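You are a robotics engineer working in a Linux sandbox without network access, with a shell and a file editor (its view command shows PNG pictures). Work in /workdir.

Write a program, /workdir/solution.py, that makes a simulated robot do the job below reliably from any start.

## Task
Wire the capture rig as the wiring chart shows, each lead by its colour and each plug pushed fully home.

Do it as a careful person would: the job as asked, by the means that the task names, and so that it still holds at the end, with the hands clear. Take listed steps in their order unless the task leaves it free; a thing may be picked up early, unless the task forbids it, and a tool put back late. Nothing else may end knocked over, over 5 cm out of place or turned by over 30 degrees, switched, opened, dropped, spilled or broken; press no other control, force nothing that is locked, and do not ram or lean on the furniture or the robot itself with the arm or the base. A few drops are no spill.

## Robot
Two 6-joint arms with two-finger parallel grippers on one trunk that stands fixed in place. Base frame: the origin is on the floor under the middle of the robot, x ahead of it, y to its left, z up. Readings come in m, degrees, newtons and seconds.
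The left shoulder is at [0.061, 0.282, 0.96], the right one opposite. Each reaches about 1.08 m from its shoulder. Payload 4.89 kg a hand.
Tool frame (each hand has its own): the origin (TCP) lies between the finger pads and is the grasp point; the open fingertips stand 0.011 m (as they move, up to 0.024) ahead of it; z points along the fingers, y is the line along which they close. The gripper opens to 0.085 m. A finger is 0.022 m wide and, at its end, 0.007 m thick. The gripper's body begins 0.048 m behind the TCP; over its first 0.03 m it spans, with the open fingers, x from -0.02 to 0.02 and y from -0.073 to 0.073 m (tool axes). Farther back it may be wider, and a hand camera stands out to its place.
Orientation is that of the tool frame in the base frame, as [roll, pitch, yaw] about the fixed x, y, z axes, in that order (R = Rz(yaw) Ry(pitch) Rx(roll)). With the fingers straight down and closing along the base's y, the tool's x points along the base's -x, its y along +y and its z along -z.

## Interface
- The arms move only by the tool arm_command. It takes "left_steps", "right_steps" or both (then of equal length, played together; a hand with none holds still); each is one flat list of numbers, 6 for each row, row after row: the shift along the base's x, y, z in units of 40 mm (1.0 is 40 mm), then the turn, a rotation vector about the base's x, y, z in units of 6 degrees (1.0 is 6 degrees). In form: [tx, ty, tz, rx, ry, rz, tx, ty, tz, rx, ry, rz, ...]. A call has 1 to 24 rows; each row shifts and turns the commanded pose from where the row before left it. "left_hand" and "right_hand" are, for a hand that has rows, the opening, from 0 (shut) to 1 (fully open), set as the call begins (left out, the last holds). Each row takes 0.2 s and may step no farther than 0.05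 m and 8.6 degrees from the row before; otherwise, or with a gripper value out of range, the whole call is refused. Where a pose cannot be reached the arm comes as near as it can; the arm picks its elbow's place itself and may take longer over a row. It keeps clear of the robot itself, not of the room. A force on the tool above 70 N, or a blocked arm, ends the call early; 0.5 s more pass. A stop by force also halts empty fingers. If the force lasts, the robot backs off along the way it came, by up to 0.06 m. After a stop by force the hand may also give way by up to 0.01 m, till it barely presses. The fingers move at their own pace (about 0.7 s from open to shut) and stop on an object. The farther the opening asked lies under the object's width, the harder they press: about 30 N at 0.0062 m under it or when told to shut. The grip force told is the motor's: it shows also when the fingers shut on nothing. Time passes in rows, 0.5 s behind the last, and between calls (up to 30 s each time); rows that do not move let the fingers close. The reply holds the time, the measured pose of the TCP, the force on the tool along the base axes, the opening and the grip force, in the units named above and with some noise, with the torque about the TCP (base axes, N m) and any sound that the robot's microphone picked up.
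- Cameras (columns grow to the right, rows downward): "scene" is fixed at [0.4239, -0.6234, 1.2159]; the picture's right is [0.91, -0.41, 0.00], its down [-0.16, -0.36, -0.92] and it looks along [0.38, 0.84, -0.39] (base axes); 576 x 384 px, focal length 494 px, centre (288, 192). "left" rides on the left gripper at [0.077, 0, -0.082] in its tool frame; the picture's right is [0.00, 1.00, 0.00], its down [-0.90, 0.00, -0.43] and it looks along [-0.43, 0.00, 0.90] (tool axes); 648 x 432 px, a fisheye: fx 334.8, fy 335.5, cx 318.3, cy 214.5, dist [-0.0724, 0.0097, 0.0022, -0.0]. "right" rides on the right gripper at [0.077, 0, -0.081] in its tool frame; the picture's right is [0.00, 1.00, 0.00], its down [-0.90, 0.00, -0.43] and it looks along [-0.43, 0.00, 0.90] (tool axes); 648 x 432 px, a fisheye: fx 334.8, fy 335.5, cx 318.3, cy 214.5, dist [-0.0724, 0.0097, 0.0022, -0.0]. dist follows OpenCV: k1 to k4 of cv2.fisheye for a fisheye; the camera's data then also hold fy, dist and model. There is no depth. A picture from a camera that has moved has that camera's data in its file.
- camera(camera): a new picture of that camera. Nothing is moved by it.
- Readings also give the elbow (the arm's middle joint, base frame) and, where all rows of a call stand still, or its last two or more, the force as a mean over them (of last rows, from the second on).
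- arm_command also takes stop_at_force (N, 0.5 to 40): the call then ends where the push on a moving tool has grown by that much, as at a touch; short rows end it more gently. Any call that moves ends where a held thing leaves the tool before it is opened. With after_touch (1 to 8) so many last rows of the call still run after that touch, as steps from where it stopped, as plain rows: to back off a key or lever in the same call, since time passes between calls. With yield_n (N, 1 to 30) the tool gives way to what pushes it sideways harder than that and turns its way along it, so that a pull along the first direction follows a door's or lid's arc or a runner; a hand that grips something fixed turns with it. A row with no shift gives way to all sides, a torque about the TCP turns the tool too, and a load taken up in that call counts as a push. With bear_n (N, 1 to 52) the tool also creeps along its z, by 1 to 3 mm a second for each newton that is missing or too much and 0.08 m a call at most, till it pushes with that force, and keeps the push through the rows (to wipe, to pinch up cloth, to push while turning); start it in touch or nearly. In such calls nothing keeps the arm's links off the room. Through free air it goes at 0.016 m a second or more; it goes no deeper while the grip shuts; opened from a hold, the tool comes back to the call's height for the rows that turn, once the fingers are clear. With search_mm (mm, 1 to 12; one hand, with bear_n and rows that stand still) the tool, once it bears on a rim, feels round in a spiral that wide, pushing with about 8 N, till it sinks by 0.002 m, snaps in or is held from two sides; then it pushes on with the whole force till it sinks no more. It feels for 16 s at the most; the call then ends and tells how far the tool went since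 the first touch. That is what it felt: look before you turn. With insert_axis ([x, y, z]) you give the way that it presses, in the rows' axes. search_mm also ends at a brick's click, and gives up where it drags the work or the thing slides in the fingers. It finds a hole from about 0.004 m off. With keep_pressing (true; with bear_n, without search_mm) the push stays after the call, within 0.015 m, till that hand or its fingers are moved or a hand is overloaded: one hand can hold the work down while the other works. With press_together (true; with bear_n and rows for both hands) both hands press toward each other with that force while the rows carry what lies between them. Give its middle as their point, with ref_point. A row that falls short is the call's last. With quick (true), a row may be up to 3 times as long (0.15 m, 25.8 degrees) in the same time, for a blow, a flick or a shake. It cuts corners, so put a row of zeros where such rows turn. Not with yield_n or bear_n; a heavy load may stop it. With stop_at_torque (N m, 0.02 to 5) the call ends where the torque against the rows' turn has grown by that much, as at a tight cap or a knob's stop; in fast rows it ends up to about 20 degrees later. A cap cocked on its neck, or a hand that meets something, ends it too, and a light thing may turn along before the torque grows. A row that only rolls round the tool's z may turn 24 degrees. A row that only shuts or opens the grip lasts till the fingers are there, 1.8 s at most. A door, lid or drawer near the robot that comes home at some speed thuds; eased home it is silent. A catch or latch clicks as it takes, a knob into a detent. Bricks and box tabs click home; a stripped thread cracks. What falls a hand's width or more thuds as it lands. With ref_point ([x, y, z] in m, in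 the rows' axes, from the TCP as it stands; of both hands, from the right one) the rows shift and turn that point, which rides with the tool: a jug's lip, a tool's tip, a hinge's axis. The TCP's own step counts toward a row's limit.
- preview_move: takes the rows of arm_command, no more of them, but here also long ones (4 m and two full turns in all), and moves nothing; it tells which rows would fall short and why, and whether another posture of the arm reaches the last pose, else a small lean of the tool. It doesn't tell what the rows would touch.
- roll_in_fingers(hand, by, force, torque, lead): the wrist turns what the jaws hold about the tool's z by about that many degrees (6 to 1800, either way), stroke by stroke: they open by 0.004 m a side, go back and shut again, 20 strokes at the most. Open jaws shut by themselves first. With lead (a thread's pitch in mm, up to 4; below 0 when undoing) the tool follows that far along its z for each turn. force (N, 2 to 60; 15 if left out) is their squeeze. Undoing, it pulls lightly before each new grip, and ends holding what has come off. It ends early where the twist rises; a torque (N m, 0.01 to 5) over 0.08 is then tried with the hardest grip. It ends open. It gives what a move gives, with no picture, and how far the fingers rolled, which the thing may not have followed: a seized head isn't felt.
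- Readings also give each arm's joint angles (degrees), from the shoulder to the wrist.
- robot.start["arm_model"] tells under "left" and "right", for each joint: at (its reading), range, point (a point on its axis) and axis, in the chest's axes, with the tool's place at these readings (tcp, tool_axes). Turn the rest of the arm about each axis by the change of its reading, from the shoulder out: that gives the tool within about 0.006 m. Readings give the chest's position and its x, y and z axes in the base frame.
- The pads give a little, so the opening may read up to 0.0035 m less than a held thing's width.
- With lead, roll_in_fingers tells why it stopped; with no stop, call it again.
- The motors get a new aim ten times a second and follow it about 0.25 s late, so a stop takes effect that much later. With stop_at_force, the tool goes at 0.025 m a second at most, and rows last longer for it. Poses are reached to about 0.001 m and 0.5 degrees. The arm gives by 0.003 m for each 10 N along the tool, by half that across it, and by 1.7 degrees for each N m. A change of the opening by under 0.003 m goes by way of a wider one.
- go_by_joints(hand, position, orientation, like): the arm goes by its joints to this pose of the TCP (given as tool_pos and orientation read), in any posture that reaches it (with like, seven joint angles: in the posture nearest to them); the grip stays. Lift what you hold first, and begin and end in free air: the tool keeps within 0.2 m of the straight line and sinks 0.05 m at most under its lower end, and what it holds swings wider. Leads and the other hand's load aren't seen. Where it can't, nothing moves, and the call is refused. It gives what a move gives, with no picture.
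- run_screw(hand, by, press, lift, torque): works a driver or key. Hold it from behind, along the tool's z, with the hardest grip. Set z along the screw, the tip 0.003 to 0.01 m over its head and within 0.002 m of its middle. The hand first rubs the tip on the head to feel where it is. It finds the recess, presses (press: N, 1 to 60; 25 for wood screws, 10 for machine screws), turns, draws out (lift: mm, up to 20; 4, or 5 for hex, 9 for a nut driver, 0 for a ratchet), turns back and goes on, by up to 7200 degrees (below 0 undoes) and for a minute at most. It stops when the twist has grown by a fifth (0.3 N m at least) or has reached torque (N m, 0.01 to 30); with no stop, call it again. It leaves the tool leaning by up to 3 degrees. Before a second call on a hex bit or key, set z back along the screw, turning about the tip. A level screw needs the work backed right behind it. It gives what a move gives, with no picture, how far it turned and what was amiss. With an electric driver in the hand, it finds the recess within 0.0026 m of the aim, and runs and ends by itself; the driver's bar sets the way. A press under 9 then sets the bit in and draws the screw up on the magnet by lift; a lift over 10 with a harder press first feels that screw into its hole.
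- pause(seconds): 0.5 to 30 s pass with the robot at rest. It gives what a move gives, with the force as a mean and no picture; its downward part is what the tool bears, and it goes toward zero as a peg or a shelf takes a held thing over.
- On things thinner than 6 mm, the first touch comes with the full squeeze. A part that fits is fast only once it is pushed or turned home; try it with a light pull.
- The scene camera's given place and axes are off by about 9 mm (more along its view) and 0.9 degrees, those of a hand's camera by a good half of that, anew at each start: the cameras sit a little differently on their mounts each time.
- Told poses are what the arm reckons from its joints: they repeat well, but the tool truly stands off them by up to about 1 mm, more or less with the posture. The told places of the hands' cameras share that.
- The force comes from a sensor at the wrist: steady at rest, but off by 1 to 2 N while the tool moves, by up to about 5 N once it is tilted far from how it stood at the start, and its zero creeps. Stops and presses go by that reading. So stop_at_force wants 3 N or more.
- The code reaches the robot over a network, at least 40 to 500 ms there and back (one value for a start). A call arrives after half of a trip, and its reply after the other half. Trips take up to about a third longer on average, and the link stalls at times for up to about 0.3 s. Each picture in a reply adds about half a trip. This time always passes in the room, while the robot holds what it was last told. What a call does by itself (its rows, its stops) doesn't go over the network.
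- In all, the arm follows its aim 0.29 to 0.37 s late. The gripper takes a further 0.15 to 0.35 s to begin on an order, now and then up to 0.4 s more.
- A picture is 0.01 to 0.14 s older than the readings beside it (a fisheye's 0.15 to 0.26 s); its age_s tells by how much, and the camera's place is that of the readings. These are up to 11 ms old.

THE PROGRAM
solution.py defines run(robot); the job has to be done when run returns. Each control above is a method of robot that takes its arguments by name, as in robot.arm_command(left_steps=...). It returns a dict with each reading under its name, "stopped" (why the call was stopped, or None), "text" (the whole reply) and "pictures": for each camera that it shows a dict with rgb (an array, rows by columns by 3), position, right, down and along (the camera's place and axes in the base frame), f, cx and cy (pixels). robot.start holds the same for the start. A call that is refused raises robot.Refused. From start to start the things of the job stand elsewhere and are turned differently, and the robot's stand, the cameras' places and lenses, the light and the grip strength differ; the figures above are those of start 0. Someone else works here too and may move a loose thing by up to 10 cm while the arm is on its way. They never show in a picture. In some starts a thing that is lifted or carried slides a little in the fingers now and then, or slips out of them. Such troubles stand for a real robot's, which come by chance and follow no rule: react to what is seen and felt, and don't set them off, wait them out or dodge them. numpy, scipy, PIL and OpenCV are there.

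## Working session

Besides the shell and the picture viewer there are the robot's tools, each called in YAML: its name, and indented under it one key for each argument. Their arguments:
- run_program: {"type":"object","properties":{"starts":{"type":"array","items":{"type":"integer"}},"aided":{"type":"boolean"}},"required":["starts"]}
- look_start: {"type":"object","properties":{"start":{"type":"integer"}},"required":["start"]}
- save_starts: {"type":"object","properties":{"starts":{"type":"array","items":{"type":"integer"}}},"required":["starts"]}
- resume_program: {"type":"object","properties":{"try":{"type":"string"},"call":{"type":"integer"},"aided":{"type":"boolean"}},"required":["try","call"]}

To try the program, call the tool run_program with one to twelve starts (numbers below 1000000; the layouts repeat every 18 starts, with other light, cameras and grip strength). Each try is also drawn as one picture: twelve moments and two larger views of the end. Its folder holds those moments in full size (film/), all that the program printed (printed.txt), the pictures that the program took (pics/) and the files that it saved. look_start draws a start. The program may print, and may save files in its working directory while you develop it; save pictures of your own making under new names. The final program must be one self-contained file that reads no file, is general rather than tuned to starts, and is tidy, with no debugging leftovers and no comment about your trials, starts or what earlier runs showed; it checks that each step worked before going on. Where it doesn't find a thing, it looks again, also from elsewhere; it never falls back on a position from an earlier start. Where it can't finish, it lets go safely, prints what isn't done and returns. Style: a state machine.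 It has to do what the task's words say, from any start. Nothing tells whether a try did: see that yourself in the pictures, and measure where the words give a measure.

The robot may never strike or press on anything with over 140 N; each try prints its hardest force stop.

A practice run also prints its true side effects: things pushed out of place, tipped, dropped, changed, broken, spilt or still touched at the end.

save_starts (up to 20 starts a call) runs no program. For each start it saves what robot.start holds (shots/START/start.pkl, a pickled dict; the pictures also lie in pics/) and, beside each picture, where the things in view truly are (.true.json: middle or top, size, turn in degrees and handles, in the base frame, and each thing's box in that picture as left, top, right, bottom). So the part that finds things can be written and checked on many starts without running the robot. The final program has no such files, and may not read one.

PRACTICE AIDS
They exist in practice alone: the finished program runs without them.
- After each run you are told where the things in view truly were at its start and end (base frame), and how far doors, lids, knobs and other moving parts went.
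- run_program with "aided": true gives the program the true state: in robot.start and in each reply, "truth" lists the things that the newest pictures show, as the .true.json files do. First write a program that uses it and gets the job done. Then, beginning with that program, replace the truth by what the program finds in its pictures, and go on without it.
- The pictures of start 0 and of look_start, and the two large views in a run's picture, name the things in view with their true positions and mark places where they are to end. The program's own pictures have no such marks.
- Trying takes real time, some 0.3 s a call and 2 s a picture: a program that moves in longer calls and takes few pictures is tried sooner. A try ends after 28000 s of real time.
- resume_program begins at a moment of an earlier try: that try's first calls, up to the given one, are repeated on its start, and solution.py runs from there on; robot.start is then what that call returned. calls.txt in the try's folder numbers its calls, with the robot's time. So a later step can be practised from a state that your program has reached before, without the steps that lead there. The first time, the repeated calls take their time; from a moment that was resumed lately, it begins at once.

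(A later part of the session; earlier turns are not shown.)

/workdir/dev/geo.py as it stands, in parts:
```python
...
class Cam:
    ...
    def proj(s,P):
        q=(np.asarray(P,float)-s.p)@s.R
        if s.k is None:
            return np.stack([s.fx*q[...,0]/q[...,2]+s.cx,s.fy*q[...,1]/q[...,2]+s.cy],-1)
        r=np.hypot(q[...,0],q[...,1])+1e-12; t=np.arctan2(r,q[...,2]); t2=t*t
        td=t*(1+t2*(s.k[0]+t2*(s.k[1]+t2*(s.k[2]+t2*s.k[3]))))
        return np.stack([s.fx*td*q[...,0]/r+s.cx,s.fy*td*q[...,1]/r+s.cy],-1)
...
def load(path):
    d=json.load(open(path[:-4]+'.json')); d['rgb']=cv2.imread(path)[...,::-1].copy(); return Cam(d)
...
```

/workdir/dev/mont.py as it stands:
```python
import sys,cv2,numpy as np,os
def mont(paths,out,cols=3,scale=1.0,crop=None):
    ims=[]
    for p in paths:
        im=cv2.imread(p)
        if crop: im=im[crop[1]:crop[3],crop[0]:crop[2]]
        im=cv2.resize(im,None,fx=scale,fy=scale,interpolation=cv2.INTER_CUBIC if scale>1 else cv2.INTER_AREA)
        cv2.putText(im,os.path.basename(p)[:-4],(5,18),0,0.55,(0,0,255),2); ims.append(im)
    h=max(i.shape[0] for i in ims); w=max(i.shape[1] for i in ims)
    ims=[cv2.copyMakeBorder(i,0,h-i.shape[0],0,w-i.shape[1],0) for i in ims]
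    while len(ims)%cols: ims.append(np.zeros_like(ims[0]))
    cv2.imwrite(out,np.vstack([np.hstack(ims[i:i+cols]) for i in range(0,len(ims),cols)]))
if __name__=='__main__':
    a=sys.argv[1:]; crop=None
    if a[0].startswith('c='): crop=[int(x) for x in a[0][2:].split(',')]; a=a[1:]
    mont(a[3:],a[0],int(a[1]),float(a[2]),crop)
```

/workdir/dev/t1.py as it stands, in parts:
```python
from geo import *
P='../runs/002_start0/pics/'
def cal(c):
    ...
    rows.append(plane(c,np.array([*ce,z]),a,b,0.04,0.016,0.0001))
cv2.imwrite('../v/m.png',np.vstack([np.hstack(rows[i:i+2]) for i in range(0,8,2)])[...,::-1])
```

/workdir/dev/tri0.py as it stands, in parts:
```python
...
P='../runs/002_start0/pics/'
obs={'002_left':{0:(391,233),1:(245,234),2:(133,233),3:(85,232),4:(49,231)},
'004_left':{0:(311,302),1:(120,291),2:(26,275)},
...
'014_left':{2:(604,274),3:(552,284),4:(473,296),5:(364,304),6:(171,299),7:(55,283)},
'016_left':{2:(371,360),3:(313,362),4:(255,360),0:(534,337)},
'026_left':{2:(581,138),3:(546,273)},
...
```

run_program:
  starts: [1,2,3,10,12,13,15,16]

```text
start 1: the program ran to its end; ended at 37 s after 32 calls; force stops 0; side effects: none; picture: runs/004_start1/film.png
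truly, at the start (base frame, m): red lead middle [0.656, 0.204, 0.743]; red plug middle [0.613, 0.068, 0.746], turned 174.0 degrees; red plug middle [0.643, 0.087, 0.746], turned 160.0 degrees; blue lead middle [0.631, -0.143, 0.743]; blue plug middle [0.623, -0.001, 0.747], turned -6.0 degrees; blue plug middle [0.669, -0.023, 0.747], turned -6.0 degrees; green lead middle [0.699, 0.243, 0.744]; green plug middle [0.732, 0.109, 0.747], turned -160.0 degrees; green plug middle [0.75, 0.127, 0.747], turned -163.0 degrees; yellow lead middle [0.713, -0.175, 0.743]; yellow plug middle [0.725, -0.033, 0.746], turned -14.0 degrees; yellow plug middle [0.768, -0.06, 0.746], turned -14.0 degrees; roller post middle [0.683, -0.595, 0.764], turned -90.0 degrees
truly, at the end (base frame, m): red lead middle [0.656, 0.204, 0.743]; red plug middle [0.613, 0.068, 0.746], turned 174.0 degrees; red plug middle [0.643, 0.087, 0.746], turned 160.0 degrees; blue lead middle [0.631, -0.143, 0.743]; blue plug middle [0.623, -0.001, 0.747], turned -6.0 degrees; blue plug middle [0.669, -0.023, 0.747], turned -6.0 degrees; green lead middle [0.699, 0.243, 0.744]; green plug middle [0.732, 0.109, 0.747], turned -160.0 degrees; green plug middle [0.75, 0.127, 0.747], turned -163.0 degrees; yellow lead middle [0.713, -0.175, 0.743]; yellow plug middle [0.725, -0.033, 0.746], turned -14.0 degrees; yellow plug middle [0.768, -0.06, 0.746], turned -14.0 degrees; roller post middle [0.683, -0.595, 0.764], turned -90.0 degrees; roller post middle [0.689, -0.65, 0.764], turned -90.0 degrees
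left [0.6858 0.11   0.9446] 0 30 (array([-1.1,  0.5,  0.2]), array([-0.17,  0.2 ,  0.  ])) 2.7 (array([-1.2,  0.6,  0.3]), array([-0.17,  0.2 ,  0.  ]))
left [0.7965 0.0674 0.8883] -35 25 (array([-0.8,  0.5, -0.6]), array([-0.15,  0.1 ,  0.22])) 5.9 (array([-0.8,  0.5, -0.6]), array([-0.15,  0.1 ,  0.22]))
left [0.8023 0.06   0.9047] 0 5 (array([-0.8,  0.3, -0.2]), array([0.2 , 0.1 , 0.12])) 9.4 (array([-0.7,  0.3,  0. ]), array([0.2 , 0.  , 0.12]))
left [0.7909 0.0824 0.8883] 25 25 (array([-0.8,  0.2, -0.2]), array([-0.08, -0.04,  0.16])) 12.4 (array([-0.8,  0.3, -0.2]), array([-0.08, -0.04,  0.06]))
left [0.7687 0.2    0.8755] 0 35 (array([-0.2,  0.5, -0.2]), array([ 0.16, -0.1 ,  0.01])) 15.4 (array([-0.2,  0.6, -0.2]), array([ 0.16, -0.1 ,  0.01]))
right [ 0.6858 -0.11    0.9446] 0 30 (array([-0.5,  0.3, -0.5]), array([-0.17,  0.1 , -0.3 ])) 20.7 (array([-0.5,  0.2, -0.4]), array([-0.17,  0.1 , -0.3 ]))
right [ 0.7965 -0.0674  0.8883] 35 25 (array([-0.7,  0.2, -0.6]), array([-0.19,  0.11,  0.06])) 24.1 (array([-0.7,  0.1, -0.5]), array([-0.19,  0.11, -0.04]))
right [ 0.8023 -0.06    0.9047] 0 5 (array([-0.7,  0.1, -0.8]), array([-0.1 ,  0.1 , -0.01])) 27.6 (array([-0.6,  0. , -0.6]), array([ 0. ,  0.1, -0. ]))
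right [ 0.7909 -0.0824  0.8883] -25 25 (array([-0.8,  0.1, -0.4]), array([-0.08,  0.26, -0.08])) 30.6 (array([-0.8,  0. , -0.4]), array([-0.16,  0.3 , -0.13]))
right [ 0.7687 -0.2     0.8755] 0 35 (array([-0.4,  0.4, -0.6]), array([-0.08, -0.1 , -0.16])) 33.6 (array([-0.3,  0.5, -0.4]), array([-0.08,  0.  , -0.16]))

start 2: the program ran to its end; ended at 42 s after 32 calls; force stops 0; side effects: none; picture: runs/004_start2/film.png
truly, at the start (base frame, m): red lead middle [0.613, 0.282, 0.743]; red plug middle [0.622, 0.142, 0.746], turned -167.0 degrees; red plug middle [0.665, 0.168, 0.746], turned -167.0 degrees; blue lead middle [0.691, -0.238, 0.745]; blue plug middle [0.607, -0.125, 0.747], turned 26.0 degrees; blue plug middle [0.66, -0.114, 0.747], turned 24.0 degrees; green lead middle [0.772, 0.277, 0.743]; green plug middle [0.72, 0.147, 0.747], turned 162.0 degrees; green plug middle [0.771, 0.148, 0.747], turned 162.0 degrees; yellow lead middle [0.695, -0.164, 0.743]; yellow plug middle [0.703, -0.022, 0.746], turned -13.0 degrees; yellow plug middle [0.746, -0.048, 0.746], turned -11.0 degrees
truly, at the end (base frame, m): red lead middle [0.613, 0.282, 0.743]; red plug middle [0.622, 0.142, 0.746], turned -167.0 degrees; red plug middle [0.665, 0.168, 0.746], turned -167.0 degrees; blue lead middle [0.691, -0.238, 0.745]; blue plug middle [0.607, -0.125, 0.747], turned 26.0 degrees; blue plug middle [0.66, -0.114, 0.747], turned 24.0 degrees; green lead middle [0.772, 0.277, 0.743]; green plug middle [0.72, 0.147, 0.747], turned 162.0 degrees; green plug middle [0.771, 0.148, 0.747], turned 162.0 degrees; yellow lead middle [0.695, -0.164, 0.743]; yellow plug middle [0.703, -0.022, 0.746], turned -13.0 degrees; yellow plug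 middle [0.746, -0.048, 0.746], turned -11.0 degrees; roller post middle [0.683, -0.595, 0.764], turned -90.0 degrees; roller post middle [0.689, -0.65, 0.764], turned -90.0 degrees
left [0.6858 0.11   0.9446] 0 30 (array([-0.7,  0.2,  0.6]), array([-0.26, -0.  ,  0.05])) 2.4 (array([-0.7,  0.2,  0.6]), array([-0.26, -0.  ,  0.05]))
left [0.7965 0.0674 0.8883] -35 25 (array([-0.9,  0.6,  0.4]), array([-0.04, -0.22,  0.24])) 6.1 (array([-0.9,  0.6,  0.2]), array([-0.04, -0.22,  0.24]))
left [0.8023 0.06   0.9047] 0 5 (array([-0.6,  0.3,  0.1]), array([ 0.1 , -0.2 , -0.19])) 10.1 (array([-0.5,  0.3,  0.1]), array([ 0.1 , -0.2 , -0.19]))
left [0.7909 0.0824 0.8883] 25 25 (array([-0.5, -0.1,  0.4]), array([-0.08, -0.04, -0.24])) 13.6 (array([-0.4, -0. ,  0.4]), array([-0. , -0. , -0.2]))
left [0.7687 0.2    0.8755] 0 35 (array([0.1, 0.2, 0.8]), array([ 0. , -0.1,  0.2])) 17.1 (array([0.1, 0.2, 0.8]), array([-0. , -0. ,  0.2]))
right [ 0.6858 -0.11    0.9446] 0 30 (array([-0.1, -0.3, -0.3]), array([-0.17,  0.2 , -0.2 ])) 23.1 (array([-0.1, -0.3, -0.3]), array([-0.17,  0.2 , -0.2 ]))
right [ 0.7965 -0.0674  0.8883] 35 25 (array([ 0.1, -0.5, -0.1]), array([-0.21, -0.02,  0.12])) 26.9 (array([ 0.1, -0.4,  0. ]), array([-0.21, -0.02,  0.02]))
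right [ 0.8023 -0.06    0.9047] 0 5 (array([ 0.1, -1.1, -0.4]), array([0.2 , 0.  , 0.12])) 30.8 (array([ 0.1, -1.1, -0.3]), array([0.2 , 0.  , 0.22]))
right [ 0.7909 -0.0824  0.8883] -25 25 (array([-0.3, -0.6,  0.3]), array([ 0.12, -0.17,  0.08])) 34.4 (array([-0.3, -0.6,  0.2]), array([ 0.12, -0.17,  0.18]))
right [ 0.7687 -0.2     0.8755] 0 35 (array([-0.1, -0.7, -0.5]), array([-0.16,  0.  , -0.21])) 37.9 (array([-0.1, -0.6, -0.4]), array([-0.16,  0.  , -0.21]))

start 3: the program ran to its end; ended at 42 s after 32 calls; force stops 0; side effects: none; picture: runs/004_start3/film.png
truly, at the start (base frame, m): red lead middle [0.613, 0.15, 0.743]; red plug middle [0.63, 0.011, 0.746], turned -164.0 degrees; red plug middle [0.672, 0.04, 0.746], turned -164.0 degrees; blue lead middle [0.665, -0.337, 0.743]; blue plug middle [0.634, -0.198, 0.747], turned 3.0 degrees; blue plug middle [0.683, -0.211, 0.747], turned 3.0 degrees; green lead middle [0.752, 0.158, 0.743]; green plug middle [0.732, 0.017, 0.747], turned -179.0 degrees; green plug middle [0.78, 0.034, 0.747], turned -179.0 degrees; yellow lead middle [0.743, -0.306, 0.743]; yellow plug middle [0.715, -0.166, 0.746], turned 2.0 degrees; yellow plug middle [0.764, -0.18, 0.746], turned 2.0 degrees
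truly, at the end (base frame, m): red lead middle [0.613, 0.15, 0.743]; red plug middle [0.63, 0.011, 0.746], turned -164.0 degrees; red plug middle [0.672, 0.04, 0.746], turned -164.0 degrees; blue lead middle [0.665, -0.337, 0.743]; blue plug middle [0.634, -0.198, 0.747], turned 3.0 degrees; blue plug middle [0.683, -0.211, 0.747], turned 3.0 degrees; green lead middle [0.752, 0.158, 0.743]; green plug middle [0.732, 0.017, 0.747], turned -179.0 degrees; green plug middle [0.78, 0.034, 0.747], turned -179.0 degrees; yellow lead middle [0.743, -0.306, 0.743]; yellow plug middle [0.715, -0.166, 0.746], turned 2.0 degrees; yellow plug middle [0.764, -0.18, 0.746], turned 2.0 degrees; roller post middle [0.683, -0.645, 0.764], turned -90.0 degrees
left [0.6858 0.11   0.9446] 0 30 (array([-0.5,  0.2,  0.3]), array([0.17, 0.1 , 0.2 ])) 2.3 (array([-0.5,  0.2,  0.3]), array([0.09, 0.  , 0.15]))
left [0.7965 0.0674 0.8883] -35 25 (array([-0.3,  0.3, -0.1]), array([-0.06, -0.08, -0.1 ])) 6.1 (array([-0.4,  0.3, -0.1]), array([-0.06, -0.08, -0.1 ]))
left [0.8023 0.06   0.9047] 0 5 (array([-0.5,  0.3, -0.2]), array([ 0.2 ,  0.2 , -0.08])) 10.0 (array([-0.5,  0.3,  0. ]), array([ 0.2 ,  0.1 , -0.08]))
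left [0.7909 0.0824 0.8883] 25 25 (array([-0.4,  0.1,  0.3]), array([ 0.08,  0.04, -0.16])) 13.6 (array([-0.3,  0.1,  0.2]), array([ 0.08,  0.04, -0.16]))
left [0.7687 0.2    0.8755] 0 35 (array([0. , 0.2, 0. ]), array([ 0. , -0. ,  0.2])) 17.1 (array([-0.1,  0. ,  0. ]), array([ 0. , -0. ,  0.2]))
right [ 0.6858 -0.11    0.9446] 0 30 (array([-0.1,  0. , -0.5]), array([-0.17,  0.2 ,  0.  ])) 23.4 (array([-0.1, -0.1, -0.5]), array([-0.17,  0.2 ,  0.  ]))
right [ 0.7965 -0.0674  0.8883] 35 25 (array([-0.1, -0.3, -1. ]), array([-0. , -0. , -0.1])) 27.1 (array([-0.2, -0.3, -0.9]), array([ 0.06, -0.08, -0.1 ]))
right [ 0.8023 -0.06    0.9047] 0 5 (array([ 0.5, -0.4, -0.6]), array([-0. , -0. ,  0.1])) 31.1 (array([ 0.5, -0.5, -0.4]), array([-0. , -0. ,  0.1]))
right [ 0.7909 -0.0824  0.8883] -25 25 (array([-0.3, -0.8, -0.5]), array([0.25, 0.11, 0.28])) 34.6 (array([-0.2, -0.8, -0.6]), array([0.25, 0.11, 0.28]))
right [ 0.7687 -0.2     0.8755] 0 35 (array([ 0.1,  0.2, -0.2]), array([-0.25, -0.1 , -0.17])) 38.2 (array([ 0.1,  0.2, -0.2]), array([-0.25, -0.1 , -0.17]))

start 10: the program ran to its end; ended at 37 s after 32 calls; force stops 0; side effects: none; picture: runs/004_start10/film.png
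truly, at the start (base frame, m): red lead middle [0.726, 0.328, 0.743]; red plug middle [0.687, 0.193, 0.746], turned 173.0 degrees; red plug middle [0.736, 0.204, 0.746], turned 173.0 degrees; blue lead middle [0.748, -0.21, 0.746]; blue plug middle [0.673, -0.088, 0.747], turned 21.0 degrees; blue plug middle [0.725, -0.086, 0.748], turned 20.0 degrees; green lead middle [0.795, 0.213, 0.743]; green plug middle [0.783, 0.071, 0.747], turned -175.0 degrees; green plug middle [0.83, 0.091, 0.747], turned -175.0 degrees; yellow lead middle [0.766, -0.148, 0.744]; yellow plug middle [0.784, -0.01, 0.746], turned -16.0 degrees; yellow plug middle [0.827, -0.033, 0.746], turned -17.0 degrees
truly, at the end (base frame, m): red lead middle [0.726, 0.328, 0.743]; red plug middle [0.687, 0.193, 0.746], turned 173.0 degrees; red plug middle [0.736, 0.204, 0.746], turned 173.0 degrees; blue lead middle [0.748, -0.21, 0.746]; blue plug middle [0.673, -0.088, 0.747], turned 21.0 degrees; blue plug middle [0.725, -0.086, 0.748], turned 20.0 degrees; green lead middle [0.795, 0.213, 0.743]; green plug middle [0.783, 0.071, 0.747], turned -175.0 degrees; green plug middle [0.83, 0.091, 0.747], turned -175.0 degrees; yellow lead middle [0.766, -0.148, 0.744]; yellow plug middle [0.784, -0.01, 0.746], turned -16.0 degrees; yellow plug middle [0.827, -0.033, 0.746], turned -17.0 degrees; roller post middle [0.733, -0.545, 0.764], turned -90.0 degrees; roller post middle [0.739, -0.6, 0.764], turned -90.0 degrees; roller post middle [0.733, -0.655, 0.764], turned -90.0 degrees
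left [0.6858 0.11   0.9446] 0 30 (array([ 0.2,  0.1, -0.2]), array([ 0. , -0.1,  0.2])) 2.7 (array([ 0.1,  0.1, -0.1]), array([-0.09, -0.1 ,  0.15]))
left [0.7965 0.0674 0.8883] -35 25 (array([-0. , -0. , -0.5]), array([-0.02, -0.35, -0.02])) 6.0 (array([-0.1,  0.1, -0.5]), array([-0.02, -0.35, -0.02]))
left [0.8023 0.06   0.9047] 0 5 (array([-0.3,  0.9, -0.6]), array([ 0.1 ,  0.2 , -0.29])) 9.4 (array([-0.2,  0.9, -0.4]), array([ 0.1 ,  0.2 , -0.29]))
left [0.7909 0.0824 0.8883] 25 25 (array([-0.2,  0.4, -0.1]), array([ 0.04, -0.09, -0.1 ])) 12.4 (array([-0.2,  0.4, -0.2]), array([ 0.12, -0.05, -0.06]))
left [0.7687 0.2    0.8755] 0 35 (array([ 0.1,  0.8, -0.4]), array([ 0.25, -0.  , -0.13])) 15.5 (array([ 0.1,  0.7, -0.3]), array([ 0.25, -0.  , -0.03]))
right [ 0.6858 -0.11    0.9446] 0 30 (array([-0.3,  0. , -0. ]), array([-0.09,  0.2 , -0.15])) 20.8 (array([-0.3, -0.1,  0.1]), array([-0.09,  0.2 , -0.15]))
right [ 0.7965 -0.0674  0.8883] 35 25 (array([-0.2, -0.3,  0. ]), array([-0.19,  0.11,  0.06])) 24.0 (array([-0.2, -0.2,  0.2]), array([-0.13,  0.03,  0.06]))
right [ 0.8023 -0.06    0.9047] 0 5 (array([-0.1, -0.5, -0.6]), array([-0.2 ,  0.1 ,  0.08])) 27.6 (array([ 0. , -0.6, -0.4]), array([-0.2 , -0.  ,  0.08]))
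right [ 0.7909 -0.0824  0.8883] -25 25 (array([-0.5, -0.1,  0.4]), array([ 0.08, -0.04,  0.04])) 30.7 (array([-0.5, -0.1,  0.3]), array([ 0.08, -0.04,  0.14]))
right [ 0.7687 -0.2     0.8755] 0 35 (array([ 0.3, -0.6,  0.4]), array([-0.16, -0.  ,  0.09])) 33.7 (array([ 0.3, -0.4,  0.2]), array([-0.16, -0.  ,  0.09]))

start 12: the program ran to its end; ended at 45 s after 32 calls; force stops 0; side effects: none; picture: runs/004_start12/film.png
truly, at the start (base frame, m): red lead middle [0.58, 0.193, 0.741]; red plug middle [0.64, 0.066, 0.746], turned -145.0 degrees; red plug middle [0.671, 0.107, 0.746], turned -145.0 degrees; blue lead middle [0.584, -0.151, 0.742]; blue plug middle [0.617, -0.013, 0.747], turned -23.0 degrees; blue plug middle [0.655, -0.046, 0.747], turned -23.0 degrees; green lead middle [0.776, 0.231, 0.743]; green plug middle [0.725, 0.105, 0.747], turned 156.0 degrees; green plug middle [0.775, 0.1, 0.747], turned 156.0 degrees; yellow lead middle [0.724, -0.234, 0.743]; yellow plug middle [0.732, -0.091, 0.746], turned -13.0 degrees; yellow plug middle [0.776, -0.117, 0.746], turned -13.0 degrees
truly, at the end (base frame, m): red lead middle [0.58, 0.193, 0.741]; red plug middle [0.64, 0.066, 0.746], turned -145.0 degrees; red plug middle [0.671, 0.107, 0.746], turned -145.0 degrees; blue lead middle [0.584, -0.151, 0.742]; blue plug middle [0.617, -0.013, 0.747], turned -23.0 degrees; blue plug middle [0.655, -0.046, 0.747], turned -23.0 degrees; green lead middle [0.776, 0.231, 0.743]; green plug middle [0.725, 0.105, 0.747], turned 156.0 degrees; green plug middle [0.775, 0.1, 0.747], turned 156.0 degrees; yellow lead middle [0.724, -0.234, 0.743]; yellow plug middle [0.732, -0.091, 0.746], turned -13.0 degrees; yellow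 plug middle [0.776, -0.117, 0.746], turned -13.0 degrees; roller post middle [0.683, -0.645, 0.764], turned -90.0 degrees
left [0.6858 0.11   0.9446] 0 30 (array([-0.1,  0.4,  0.6]), array([-0. ,  0.2,  0.2])) 2.4 (array([-0.2,  0.4,  0.5]), array([-0. ,  0.2,  0.2]))
left [0.7965 0.0674 0.8883] -35 25 (array([-0.2,  0.6, -0.3]), array([0.13, 0.03, 0.04])) 6.4 (array([-0.2,  0.6, -0.2]), array([0.13, 0.03, 0.04]))
left [0.8023 0.06   0.9047] 0 5 (array([ 0.5,  0.6, -0.5]), array([0.1 , 0.1 , 0.21])) 10.7 (array([ 0.5,  0.5, -0.4]), array([0.1 , 0.1 , 0.21]))
left [0.7909 0.0824 0.8883] 25 25 (array([-0.4,  0.7,  0.4]), array([-0.12,  0.05, -0.04])) 14.5 (array([-0.3,  0.7,  0.2]), array([-0.12,  0.05, -0.14]))
left [0.7687 0.2    0.8755] 0 35 (array([0.1, 0.5, 0.1]), array([-0.08, -0.1 , -0.06])) 18.4 (array([0. , 0.3, 0. ]), array([-0.08, -0.1 , -0.06]))
right [ 0.6858 -0.11    0.9446] 0 30 (array([-0.7,  0.6, -0. ]), array([0.09, 0.1 , 0.15])) 24.9 (array([-0.7,  0.5,  0.1]), array([0.09, 0.  , 0.15]))
right [ 0.7965 -0.0674  0.8883] 35 25 (array([-0.3, -0.2,  0.1]), array([ 0.13, -0.03, -0.06])) 28.9 (array([-0.4, -0.3,  0. ]), array([ 0.07,  0.05, -0.06]))
right [ 0.8023 -0.06    0.9047] 0 5 (array([-0.6,  0. ,  0. ]), array([-0.1 , -0.2 , -0.11])) 33.1 (array([-0.6, -0.1,  0.1]), array([-0.1 , -0.2 , -0.11]))
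right [ 0.7909 -0.0824  0.8883] -25 25 (array([-1.2, -0.2, -0.1]), array([-0.04, -0.09,  0.1 ])) 37.0 (array([-1.2, -0.3, -0.2]), array([ 0. , -0. ,  0.1]))
right [ 0.7687 -0.2     0.8755] 0 35 (array([-0.5, -0.3, -0.3]), array([ 0.25, -0.  , -0.23])) 41.0 (array([-0.5, -0.3, -0.3]), array([ 0.16,  0.1 , -0.29]))

start 13: the program ran to its end; ended at 44 s after 32 calls; force stops 0; side effects: none; picture: runs/004_start13/film.png
truly, at the start (base frame, m): red lead middle [0.745, 0.132, 0.76]; red plug middle [0.646, 0.035, 0.746], turned -151.0 degrees; red plug middle [0.704, 0.02, 0.746], turned -118.0 degrees; blue lead middle [0.705, -0.339, 0.743]; blue plug middle [0.681, -0.199, 0.747], turned 0.0 degrees; blue plug middle [0.729, -0.214, 0.747], turned 0.0 degrees; green lead middle [0.735, 0.105, 0.744]; green plug middle [0.763, -0.039, 0.747], turned -158.0 degrees; green plug middle [0.835, 0.019, 0.747], turned -146.0 degrees; yellow lead middle [0.765, -0.274, 0.743]; yellow plug middle [0.755, -0.129, 0.746], turned -15.0 degrees; yellow plug middle [0.798, -0.157, 0.746], turned -15.0 degrees
truly, at the end (base frame, m): red lead middle [0.745, 0.132, 0.76]; red plug middle [0.646, 0.035, 0.746], turned -151.0 degrees; red plug middle [0.704, 0.02, 0.746], turned -118.0 degrees; blue lead middle [0.705, -0.339, 0.743]; blue plug middle [0.681, -0.199, 0.747], turned 0.0 degrees; blue plug middle [0.729, -0.214, 0.747], turned 0.0 degrees; green lead middle [0.735, 0.105, 0.744]; green plug middle [0.763, -0.039, 0.747], turned -158.0 degrees; green plug middle [0.835, 0.019, 0.747], turned -146.0 degrees; yellow lead middle [0.765, -0.274, 0.743]; yellow plug middle [0.755, -0.129, 0.746], turned -15.0 degrees; yellow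 plug middle [0.798, -0.157, 0.746], turned -15.0 degrees
left [0.6858 0.11   0.9446] 0 30 (array([ 0.2, -1.2,  0.3]), array([ 0. , -0.1,  0.3])) 2.4 (array([ 0. , -0.8,  0.4]), array([ 0. , -0.1,  0.3]))
left [0.7965 0.0674 0.8883] -35 25 (array([-0.3, -0.2, -0.3]), array([-0.28,  0.07, -0.03])) 6.4 (array([-0.4, -0.2, -0.3]), array([-0.34, -0.01, -0.03]))
left [0.8023 0.06   0.9047] 0 5 (array([-0.1,  0.1,  0. ]), array([ 0.1 , -0.  ,  0.01])) 10.5 (array([0. , 0.1, 0.1]), array([ 0.1 , -0.  ,  0.01]))
left [0.7909 0.0824 0.8883] 25 25 (array([ 0.3, -0.3, -0.1]), array([0.04, 0.13, 0.04])) 14.3 (array([ 0.4, -0.3, -0.1]), array([0.12, 0.17, 0.08]))
left [0.7687 0.2    0.8755] 0 35 (array([-0.1, -0.3, -0.1]), array([ 0.33, -0.1 ,  0.13])) 18.2 (array([-0.2, -0.6,  0. ]), array([ 0.33, -0.  ,  0.13]))
right [ 0.6858 -0.11    0.9446] 0 30 (array([0.4, 0. , 0.3]), array([ 0. ,  0.1, -0.3])) 24.6 (array([ 0.4, -0.1,  0.3]), array([ 0. ,  0.1, -0.3]))
right [ 0.7965 -0.0674  0.8883] 35 25 (array([-0.5,  0.1, -0.3]), array([ 0.26, -0.06, -0.02])) 28.6 (array([-0.5,  0.1, -0.3]), array([ 0.26, -0.06, -0.02]))
right [ 0.8023 -0.06    0.9047] 0 5 (array([ 0. , -0.6, -0.2]), array([-0.2 , -0.3 , -0.02])) 32.8 (array([ 0. , -0.6,  0. ]), array([-0.2 , -0.3 , -0.02]))
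right [ 0.7909 -0.0824  0.8883] -25 25 (array([-0.3, -0.3,  0.6]), array([ 0.04, -0.13,  0.04])) 36.5 (array([-0.3, -0.4,  0.6]), array([-0.04, -0.09, -0.  ]))
right [ 0.7687 -0.2     0.8755] 0 35 (array([ 0.2, -0.3,  0.2]), array([-0.08, -0.  ,  0.14])) 40.3 (array([ 0.2, -0.3,  0.3]), array([-0.08, -0.  ,  0.04]))

start 15: the program ran to its end; ended at 37 s after 32 calls; force stops 0; side effects: none; picture: runs/004_start15/film.png
truly, at the start (base frame, m): red lead middle [0.66, 0.17, 0.744]; red plug middle [0.667, 0.026, 0.746], turned -169.0 degrees; red plug middle [0.711, 0.059, 0.746], turned -166.0 degrees; blue lead middle [0.711, -0.207, 0.744]; blue plug middle [0.681, -0.068, 0.747], turned 4.0 degrees; blue plug middle [0.73, -0.081, 0.747], turned 1.0 degrees; green lead middle [0.723, 0.197, 0.744]; green plug middle [0.774, 0.064, 0.747], turned -150.0 degrees; green plug middle [0.807, 0.102, 0.747], turned -150.0 degrees; yellow lead middle [0.741, -0.236, 0.744]; yellow plug middle [0.782, -0.11, 0.747], turned -32.0 degrees; yellow plug middle [0.815, -0.123, 0.746], turned -23.0 degrees; roller post middle [0.733, -0.645, 0.764], turned -90.0 degrees
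truly, at the end (base frame, m): red lead middle [0.66, 0.17, 0.744]; red plug middle [0.667, 0.026, 0.746], turned -169.0 degrees; red plug middle [0.711, 0.059, 0.746], turned -166.0 degrees; blue lead middle [0.711, -0.207, 0.744]; blue plug middle [0.681, -0.068, 0.747], turned 4.0 degrees; blue plug middle [0.73, -0.081, 0.747], turned 1.0 degrees; green lead middle [0.723, 0.197, 0.744]; green plug middle [0.774, 0.064, 0.747], turned -150.0 degrees; green plug middle [0.807, 0.102, 0.747], turned -150.0 degrees; yellow lead middle [0.741, -0.236, 0.744]; yellow plug middle [0.782, -0.11, 0.747], turned -32.0 degrees; yellow plug middle [0.815, -0.123, 0.746], turned -23.0 degrees; roller post middle [0.733, -0.645, 0.764], turned -90.0 degrees
left [0.6858 0.11   0.9446] 0 30 (array([ 0.3, -0.3,  0.1]), array([ 0. , -0.1,  0.1])) 2.5 (array([ 0.2, -0.2,  0.1]), array([ 0. , -0.1,  0.1]))
left [0.7965 0.0674 0.8883] -35 25 (array([-0. , -0.5, -0.6]), array([-0.13, -0.03,  0.06])) 5.8 (array([-0. , -0.5, -0.4]), array([-0.19, -0.11,  0.06]))
left [0.8023 0.06   0.9047] 0 5 (array([ 0.1, -0.2, -0.6]), array([0.2 , 0.1 , 0.02])) 9.3 (array([ 0.2, -0.2, -0.4]), array([0.2 , 0.1 , 0.02]))
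left [0.7909 0.0824 0.8883] 25 25 (array([-0.3, -0.5, -0.1]), array([-0.08, -0.26, -0.08])) 12.4 (array([-0.3, -0.4, -0.2]), array([ 0.  , -0.22, -0.14]))
left [0.7687 0.2    0.8755] 0 35 (array([ 0.3,  0.1, -0.1]), array([ 0.16, -0.1 ,  0.01])) 15.5 (array([ 0.3,  0. , -0.1]), array([ 0.16, -0.  ,  0.01]))
right [ 0.6858 -0.11    0.9446] 0 30 (array([-0.6, -0.2, -0.7]), array([ 0. ,  0.2, -0.2])) 21.1 (array([-0.6, -0.4, -0.6]), array([ 0. ,  0.2, -0.2]))
right [ 0.7965 -0.0674  0.8883] 35 25 (array([-0.3, -0.3, -1. ]), array([-0.11,  0.16,  0.  ])) 24.4 (array([-0.3, -0.2, -0.8]), array([-0.11,  0.16, -0.1 ]))
right [ 0.8023 -0.06    0.9047] 0 5 (array([-0.9, -0.2, -1. ]), array([0.1 , 0.2 , 0.11])) 28.0 (array([-0.8, -0.2, -0.9]), array([0.1 , 0.2 , 0.21]))
right [ 0.7909 -0.0824  0.8883] -25 25 (array([-0.6, -0.3, -0.6]), array([0.33, 0.07, 0.03])) 31.1 (array([-0.6, -0.4, -0.6]), array([0.33, 0.07, 0.13]))
right [ 0.7687 -0.2     0.8755] 0 35 (array([-0.2, -0.5, -0.4]), array([ 0.16, -0.  , -0.09])) 34.1 (array([-0.3, -0.3, -0.5]), array([ 0.16, -0.  , -0.09]))

start 16: the program ran to its end; ended at 38 s after 32 calls; force stops 0; side effects: none; picture: runs/004_start16/film.png
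truly, at the start (base frame, m): red lead middle [0.706, 0.26, 0.743]; red plug middle [0.685, 0.121, 0.746], turned -179.0 degrees; red plug middle [0.732, 0.137, 0.746], turned -179.0 degrees; blue lead middle [0.636, -0.182, 0.742]; blue plug middle [0.656, -0.041, 0.747], turned -17.0 degrees; blue plug middle [0.697, -0.071, 0.747], turned -17.0 degrees; green lead middle [0.81, 0.253, 0.743]; green plug middle [0.769, 0.119, 0.747], turned 167.0 degrees; green plug middle [0.819, 0.124, 0.747], turned 167.0 degrees; yellow lead middle [0.792, -0.123, 0.743]; yellow plug middle [0.755, 0.014, 0.746], turned 6.0 degrees; yellow plug middle [0.804, 0.003, 0.746], turned 6.0 degrees; roller post middle [0.733, -0.545, 0.764], turned -90.0 degrees
truly, at the end (base frame, m): red lead middle [0.706, 0.26, 0.743]; red plug middle [0.685, 0.121, 0.746], turned -179.0 degrees; red plug middle [0.732, 0.137, 0.746], turned -179.0 degrees; blue lead middle [0.636, -0.182, 0.742]; blue plug middle [0.656, -0.041, 0.747], turned -17.0 degrees; blue plug middle [0.697, -0.071, 0.747], turned -17.0 degrees; green lead middle [0.81, 0.253, 0.743]; green plug middle [0.769, 0.119, 0.747], turned 167.0 degrees; green plug middle [0.819, 0.124, 0.747], turned 167.0 degrees; yellow lead middle [0.792, -0.123, 0.743]; yellow plug middle [0.755, 0.014, 0.746], turned 6.0 degrees; yellow plug middle [0.804, 0.003, 0.746], turned 6.0 degrees; roller post middle [0.733, -0.545, 0.764], turned -90.0 degrees; roller post middle [0.739, -0.6, 0.764], turned -90.0 degrees; roller post middle [0.733, -0.655, 0.764], turned -90.0 degrees
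left [0.6858 0.11   0.9446] 0 30 (array([ 0.3, -0.3, -0.8]), array([ 0.09, -0.  ,  0.05])) 2.9 (array([ 0.3, -0.2, -0.7]), array([ 0.09, -0.  ,  0.05]))
left [0.7965 0.0674 0.8883] -35 25 (array([ 0.3, -0. , -0.7]), array([ 0.22, -0.16, -0.27])) 6.3 (array([ 0.3, -0.1, -0.6]), array([ 0.22, -0.16, -0.27]))
left [0.8023 0.06   0.9047] 0 5 (array([ 0.1,  0.2, -0.7]), array([0.1 , 0.2 , 0.01])) 10.0 (array([ 0.1,  0.1, -0.5]), array([0.1 , 0.1 , 0.01]))
left [0.7909 0.0824 0.8883] 25 25 (array([-0.3, -0.2,  0.3]), array([-0.16, -0.08, -0.18])) 13.2 (array([-0.3, -0.1,  0.1]), array([-0.08, -0.04, -0.14]))
left [0.7687 0.2    0.8755] 0 35 (array([ 0.1,  0.4, -0.8]), array([0.16, 0.1 , 0.11])) 16.4 (array([ 0.1,  0.1, -0.8]), array([0.16, 0.1 , 0.11]))
right [ 0.6858 -0.11    0.9446] 0 30 (array([-0.8, -0.1, -0. ]), array([ 0. ,  0.1, -0.1])) 21.6 (array([-0.8, -0.2,  0.1]), array([ 0. ,  0.1, -0.1]))
right [ 0.7965 -0.0674  0.8883] 35 25 (array([-1.1, -0.1, -0.4]), array([ 0.02,  0.13, -0.16])) 25.0 (array([-1.1, -0.1, -0.3]), array([ 0.02,  0.13, -0.16]))
right [ 0.8023 -0.06    0.9047] 0 5 (array([-0.6, -0.2, -0.8]), array([-0.1 ,  0.2 , -0.11])) 28.6 (array([-0.5, -0.2, -0.6]), array([-0.1 ,  0.1 , -0.11]))
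right [ 0.7909 -0.0824  0.8883] -25 25 (array([-0.6, -0.4, -0.2]), array([ 0.12,  0.05, -0.06])) 31.9 (array([-0.6, -0.5, -0.3]), array([ 0.04,  0.09, -0.1 ]))
right [ 0.7687 -0.2     0.8755] 0 35 (array([-0.4, -0.4,  0.1]), array([-0.25, -0.  ,  0.03])) 35.1 (array([-0.4, -0.4,  0. ]), array([-0.25,  0.1 ,  0.03]))
```

```bash
cd /workdir; python3 dev/mont.py v/m.png 4 0.75 $(for s in 1 13 16; do ls runs/004_start$s/pics/*.png | tail -n +4 | sed -n '1p;2p;3p;10p'; done)
```

```text
(no output)
```

View /workdir/v/m.png

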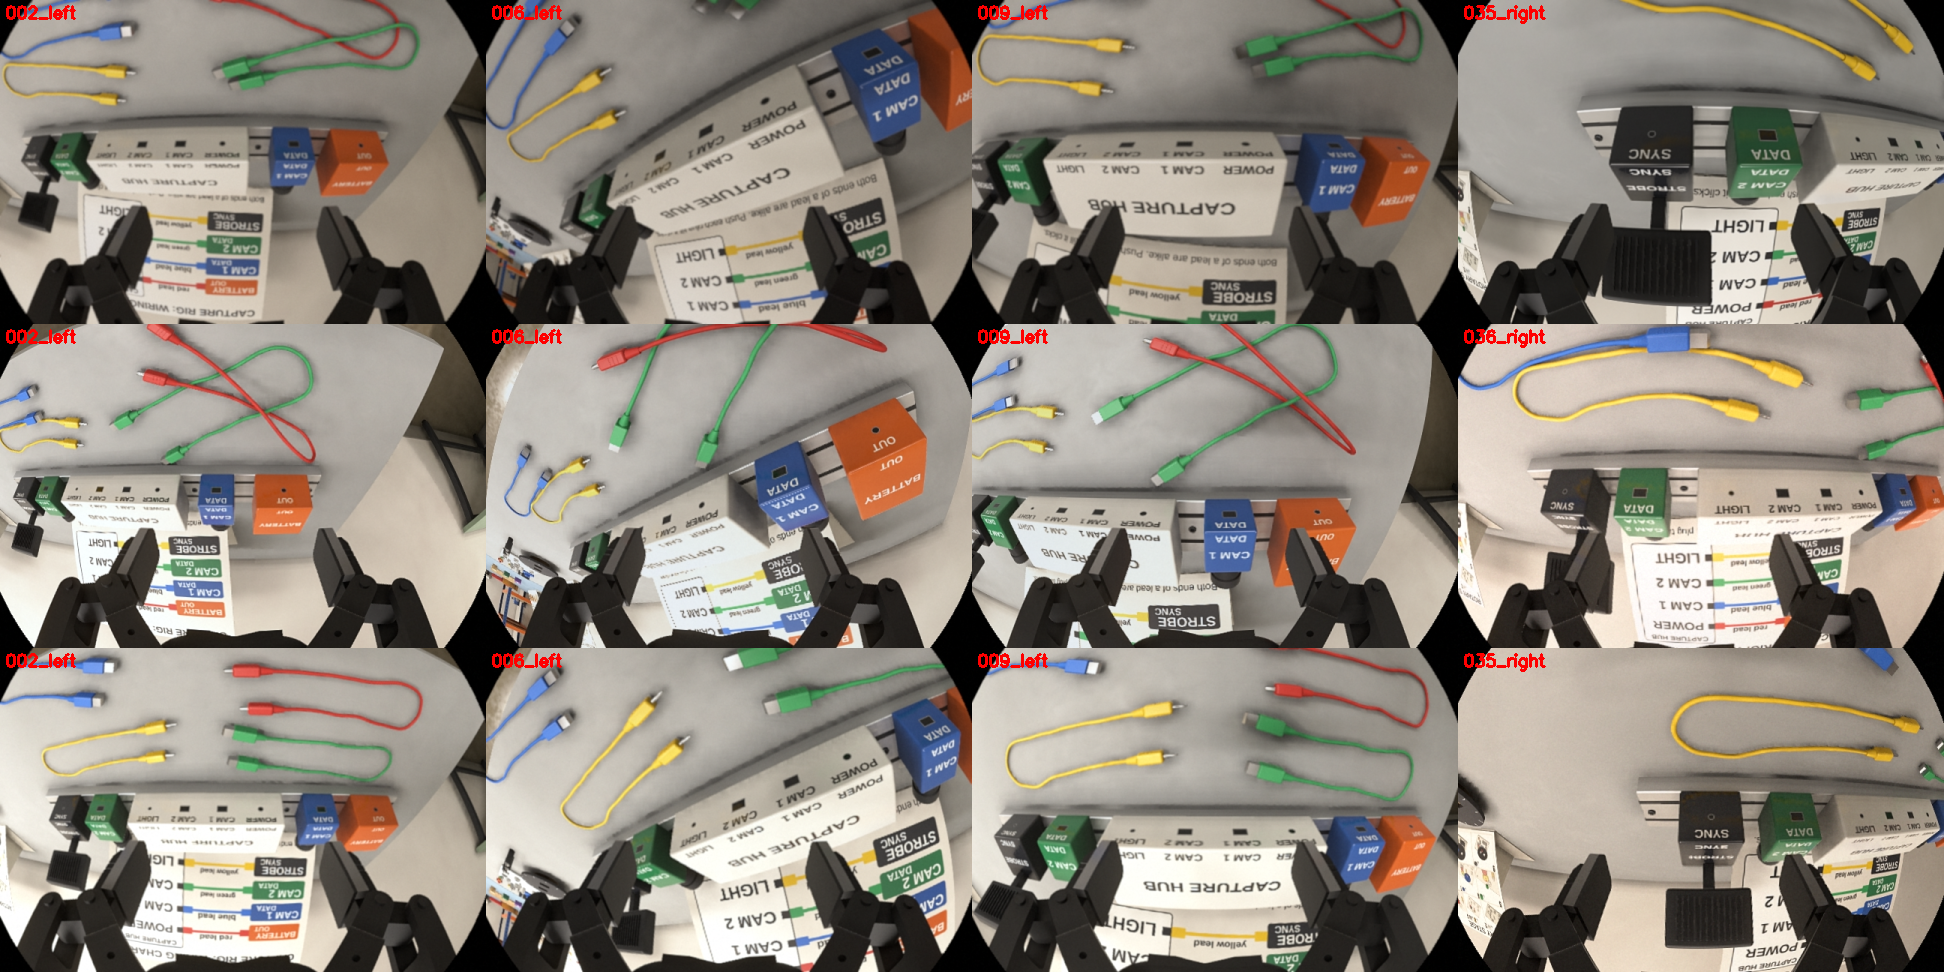

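```bash
cd /workdir/dev; cat > t2.py <<'EOF'
from geo import *
P='../runs/002_start0/pics/'
def cal(c):
    c.p=c.p+c.R@np.array([-0.002,0.0016,0.0028]); c.R=c.R@Rot.from_rotvec(np.radians([-0.1442,-0.0899,0.4387])).as_matrix(); return c
def plane(c,o,a,b,ra,rb,res):
    A,B=np.meshgrid(np.arange(ra[0],ra[1],res),np.arange(rb[0],rb[1],res))
    uv=c.proj(o+A[...,None]*a+B[...,None]*b).astype(np.float32)
    im=cv2.remap(c.rgb,uv[...,0],uv[...,1],cv2.INTER_CUBIC)
    for k in range(-400,401,10):
        x=int(round((k*1e-3-ra[0])/res)); cv2.line(im,(x,0),(x,14 if k%50==0 else 7),(255,0,0),1)
        if k%50==0: cv2.putText(im,str(k),(x-8,26),0,0.4,(255,0,0),1)
        y=int(round((k*1e-3-rb[0])/res)); cv2.line(im,(0,y),(14 if k%50==0 else 7,y),(255,0,0),1)
        if k%50==0: cv2.putText(im,str(k),(16,y+4),0,0.4,(255,0,0),1)
    return im
o=np.array([0.8625,0.065,0.79]); rows=[]
for f in ('002_left','016_left'):
    c=cal(load(P+f+'.png')); rows.append(plane(c,o,np.array([0,-1,0]),np.array([0,0,-1]),(-0.33,0.33),(-0.05,0.06),0.00035))
rows.append(plane(load(P+'033_right.png'),o,np.array([0,-1,0]),np.array([0,0,-1]),(-0.33,0.33),(-0.05,0.06),0.00035))
c=cal(load(P+'002_left.png')); rows.append(plane(c,o+[0,0,0.025],np.array([0,-1,0]),np.array([-1,0,0]),(-0.33,0.33),(-0.1,0.02),0.00035))
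cv2.imwrite('../v/m.png',np.vstack(rows)[...,::-1])
EOF
python3 t2.py
```

```text
(no output)
```

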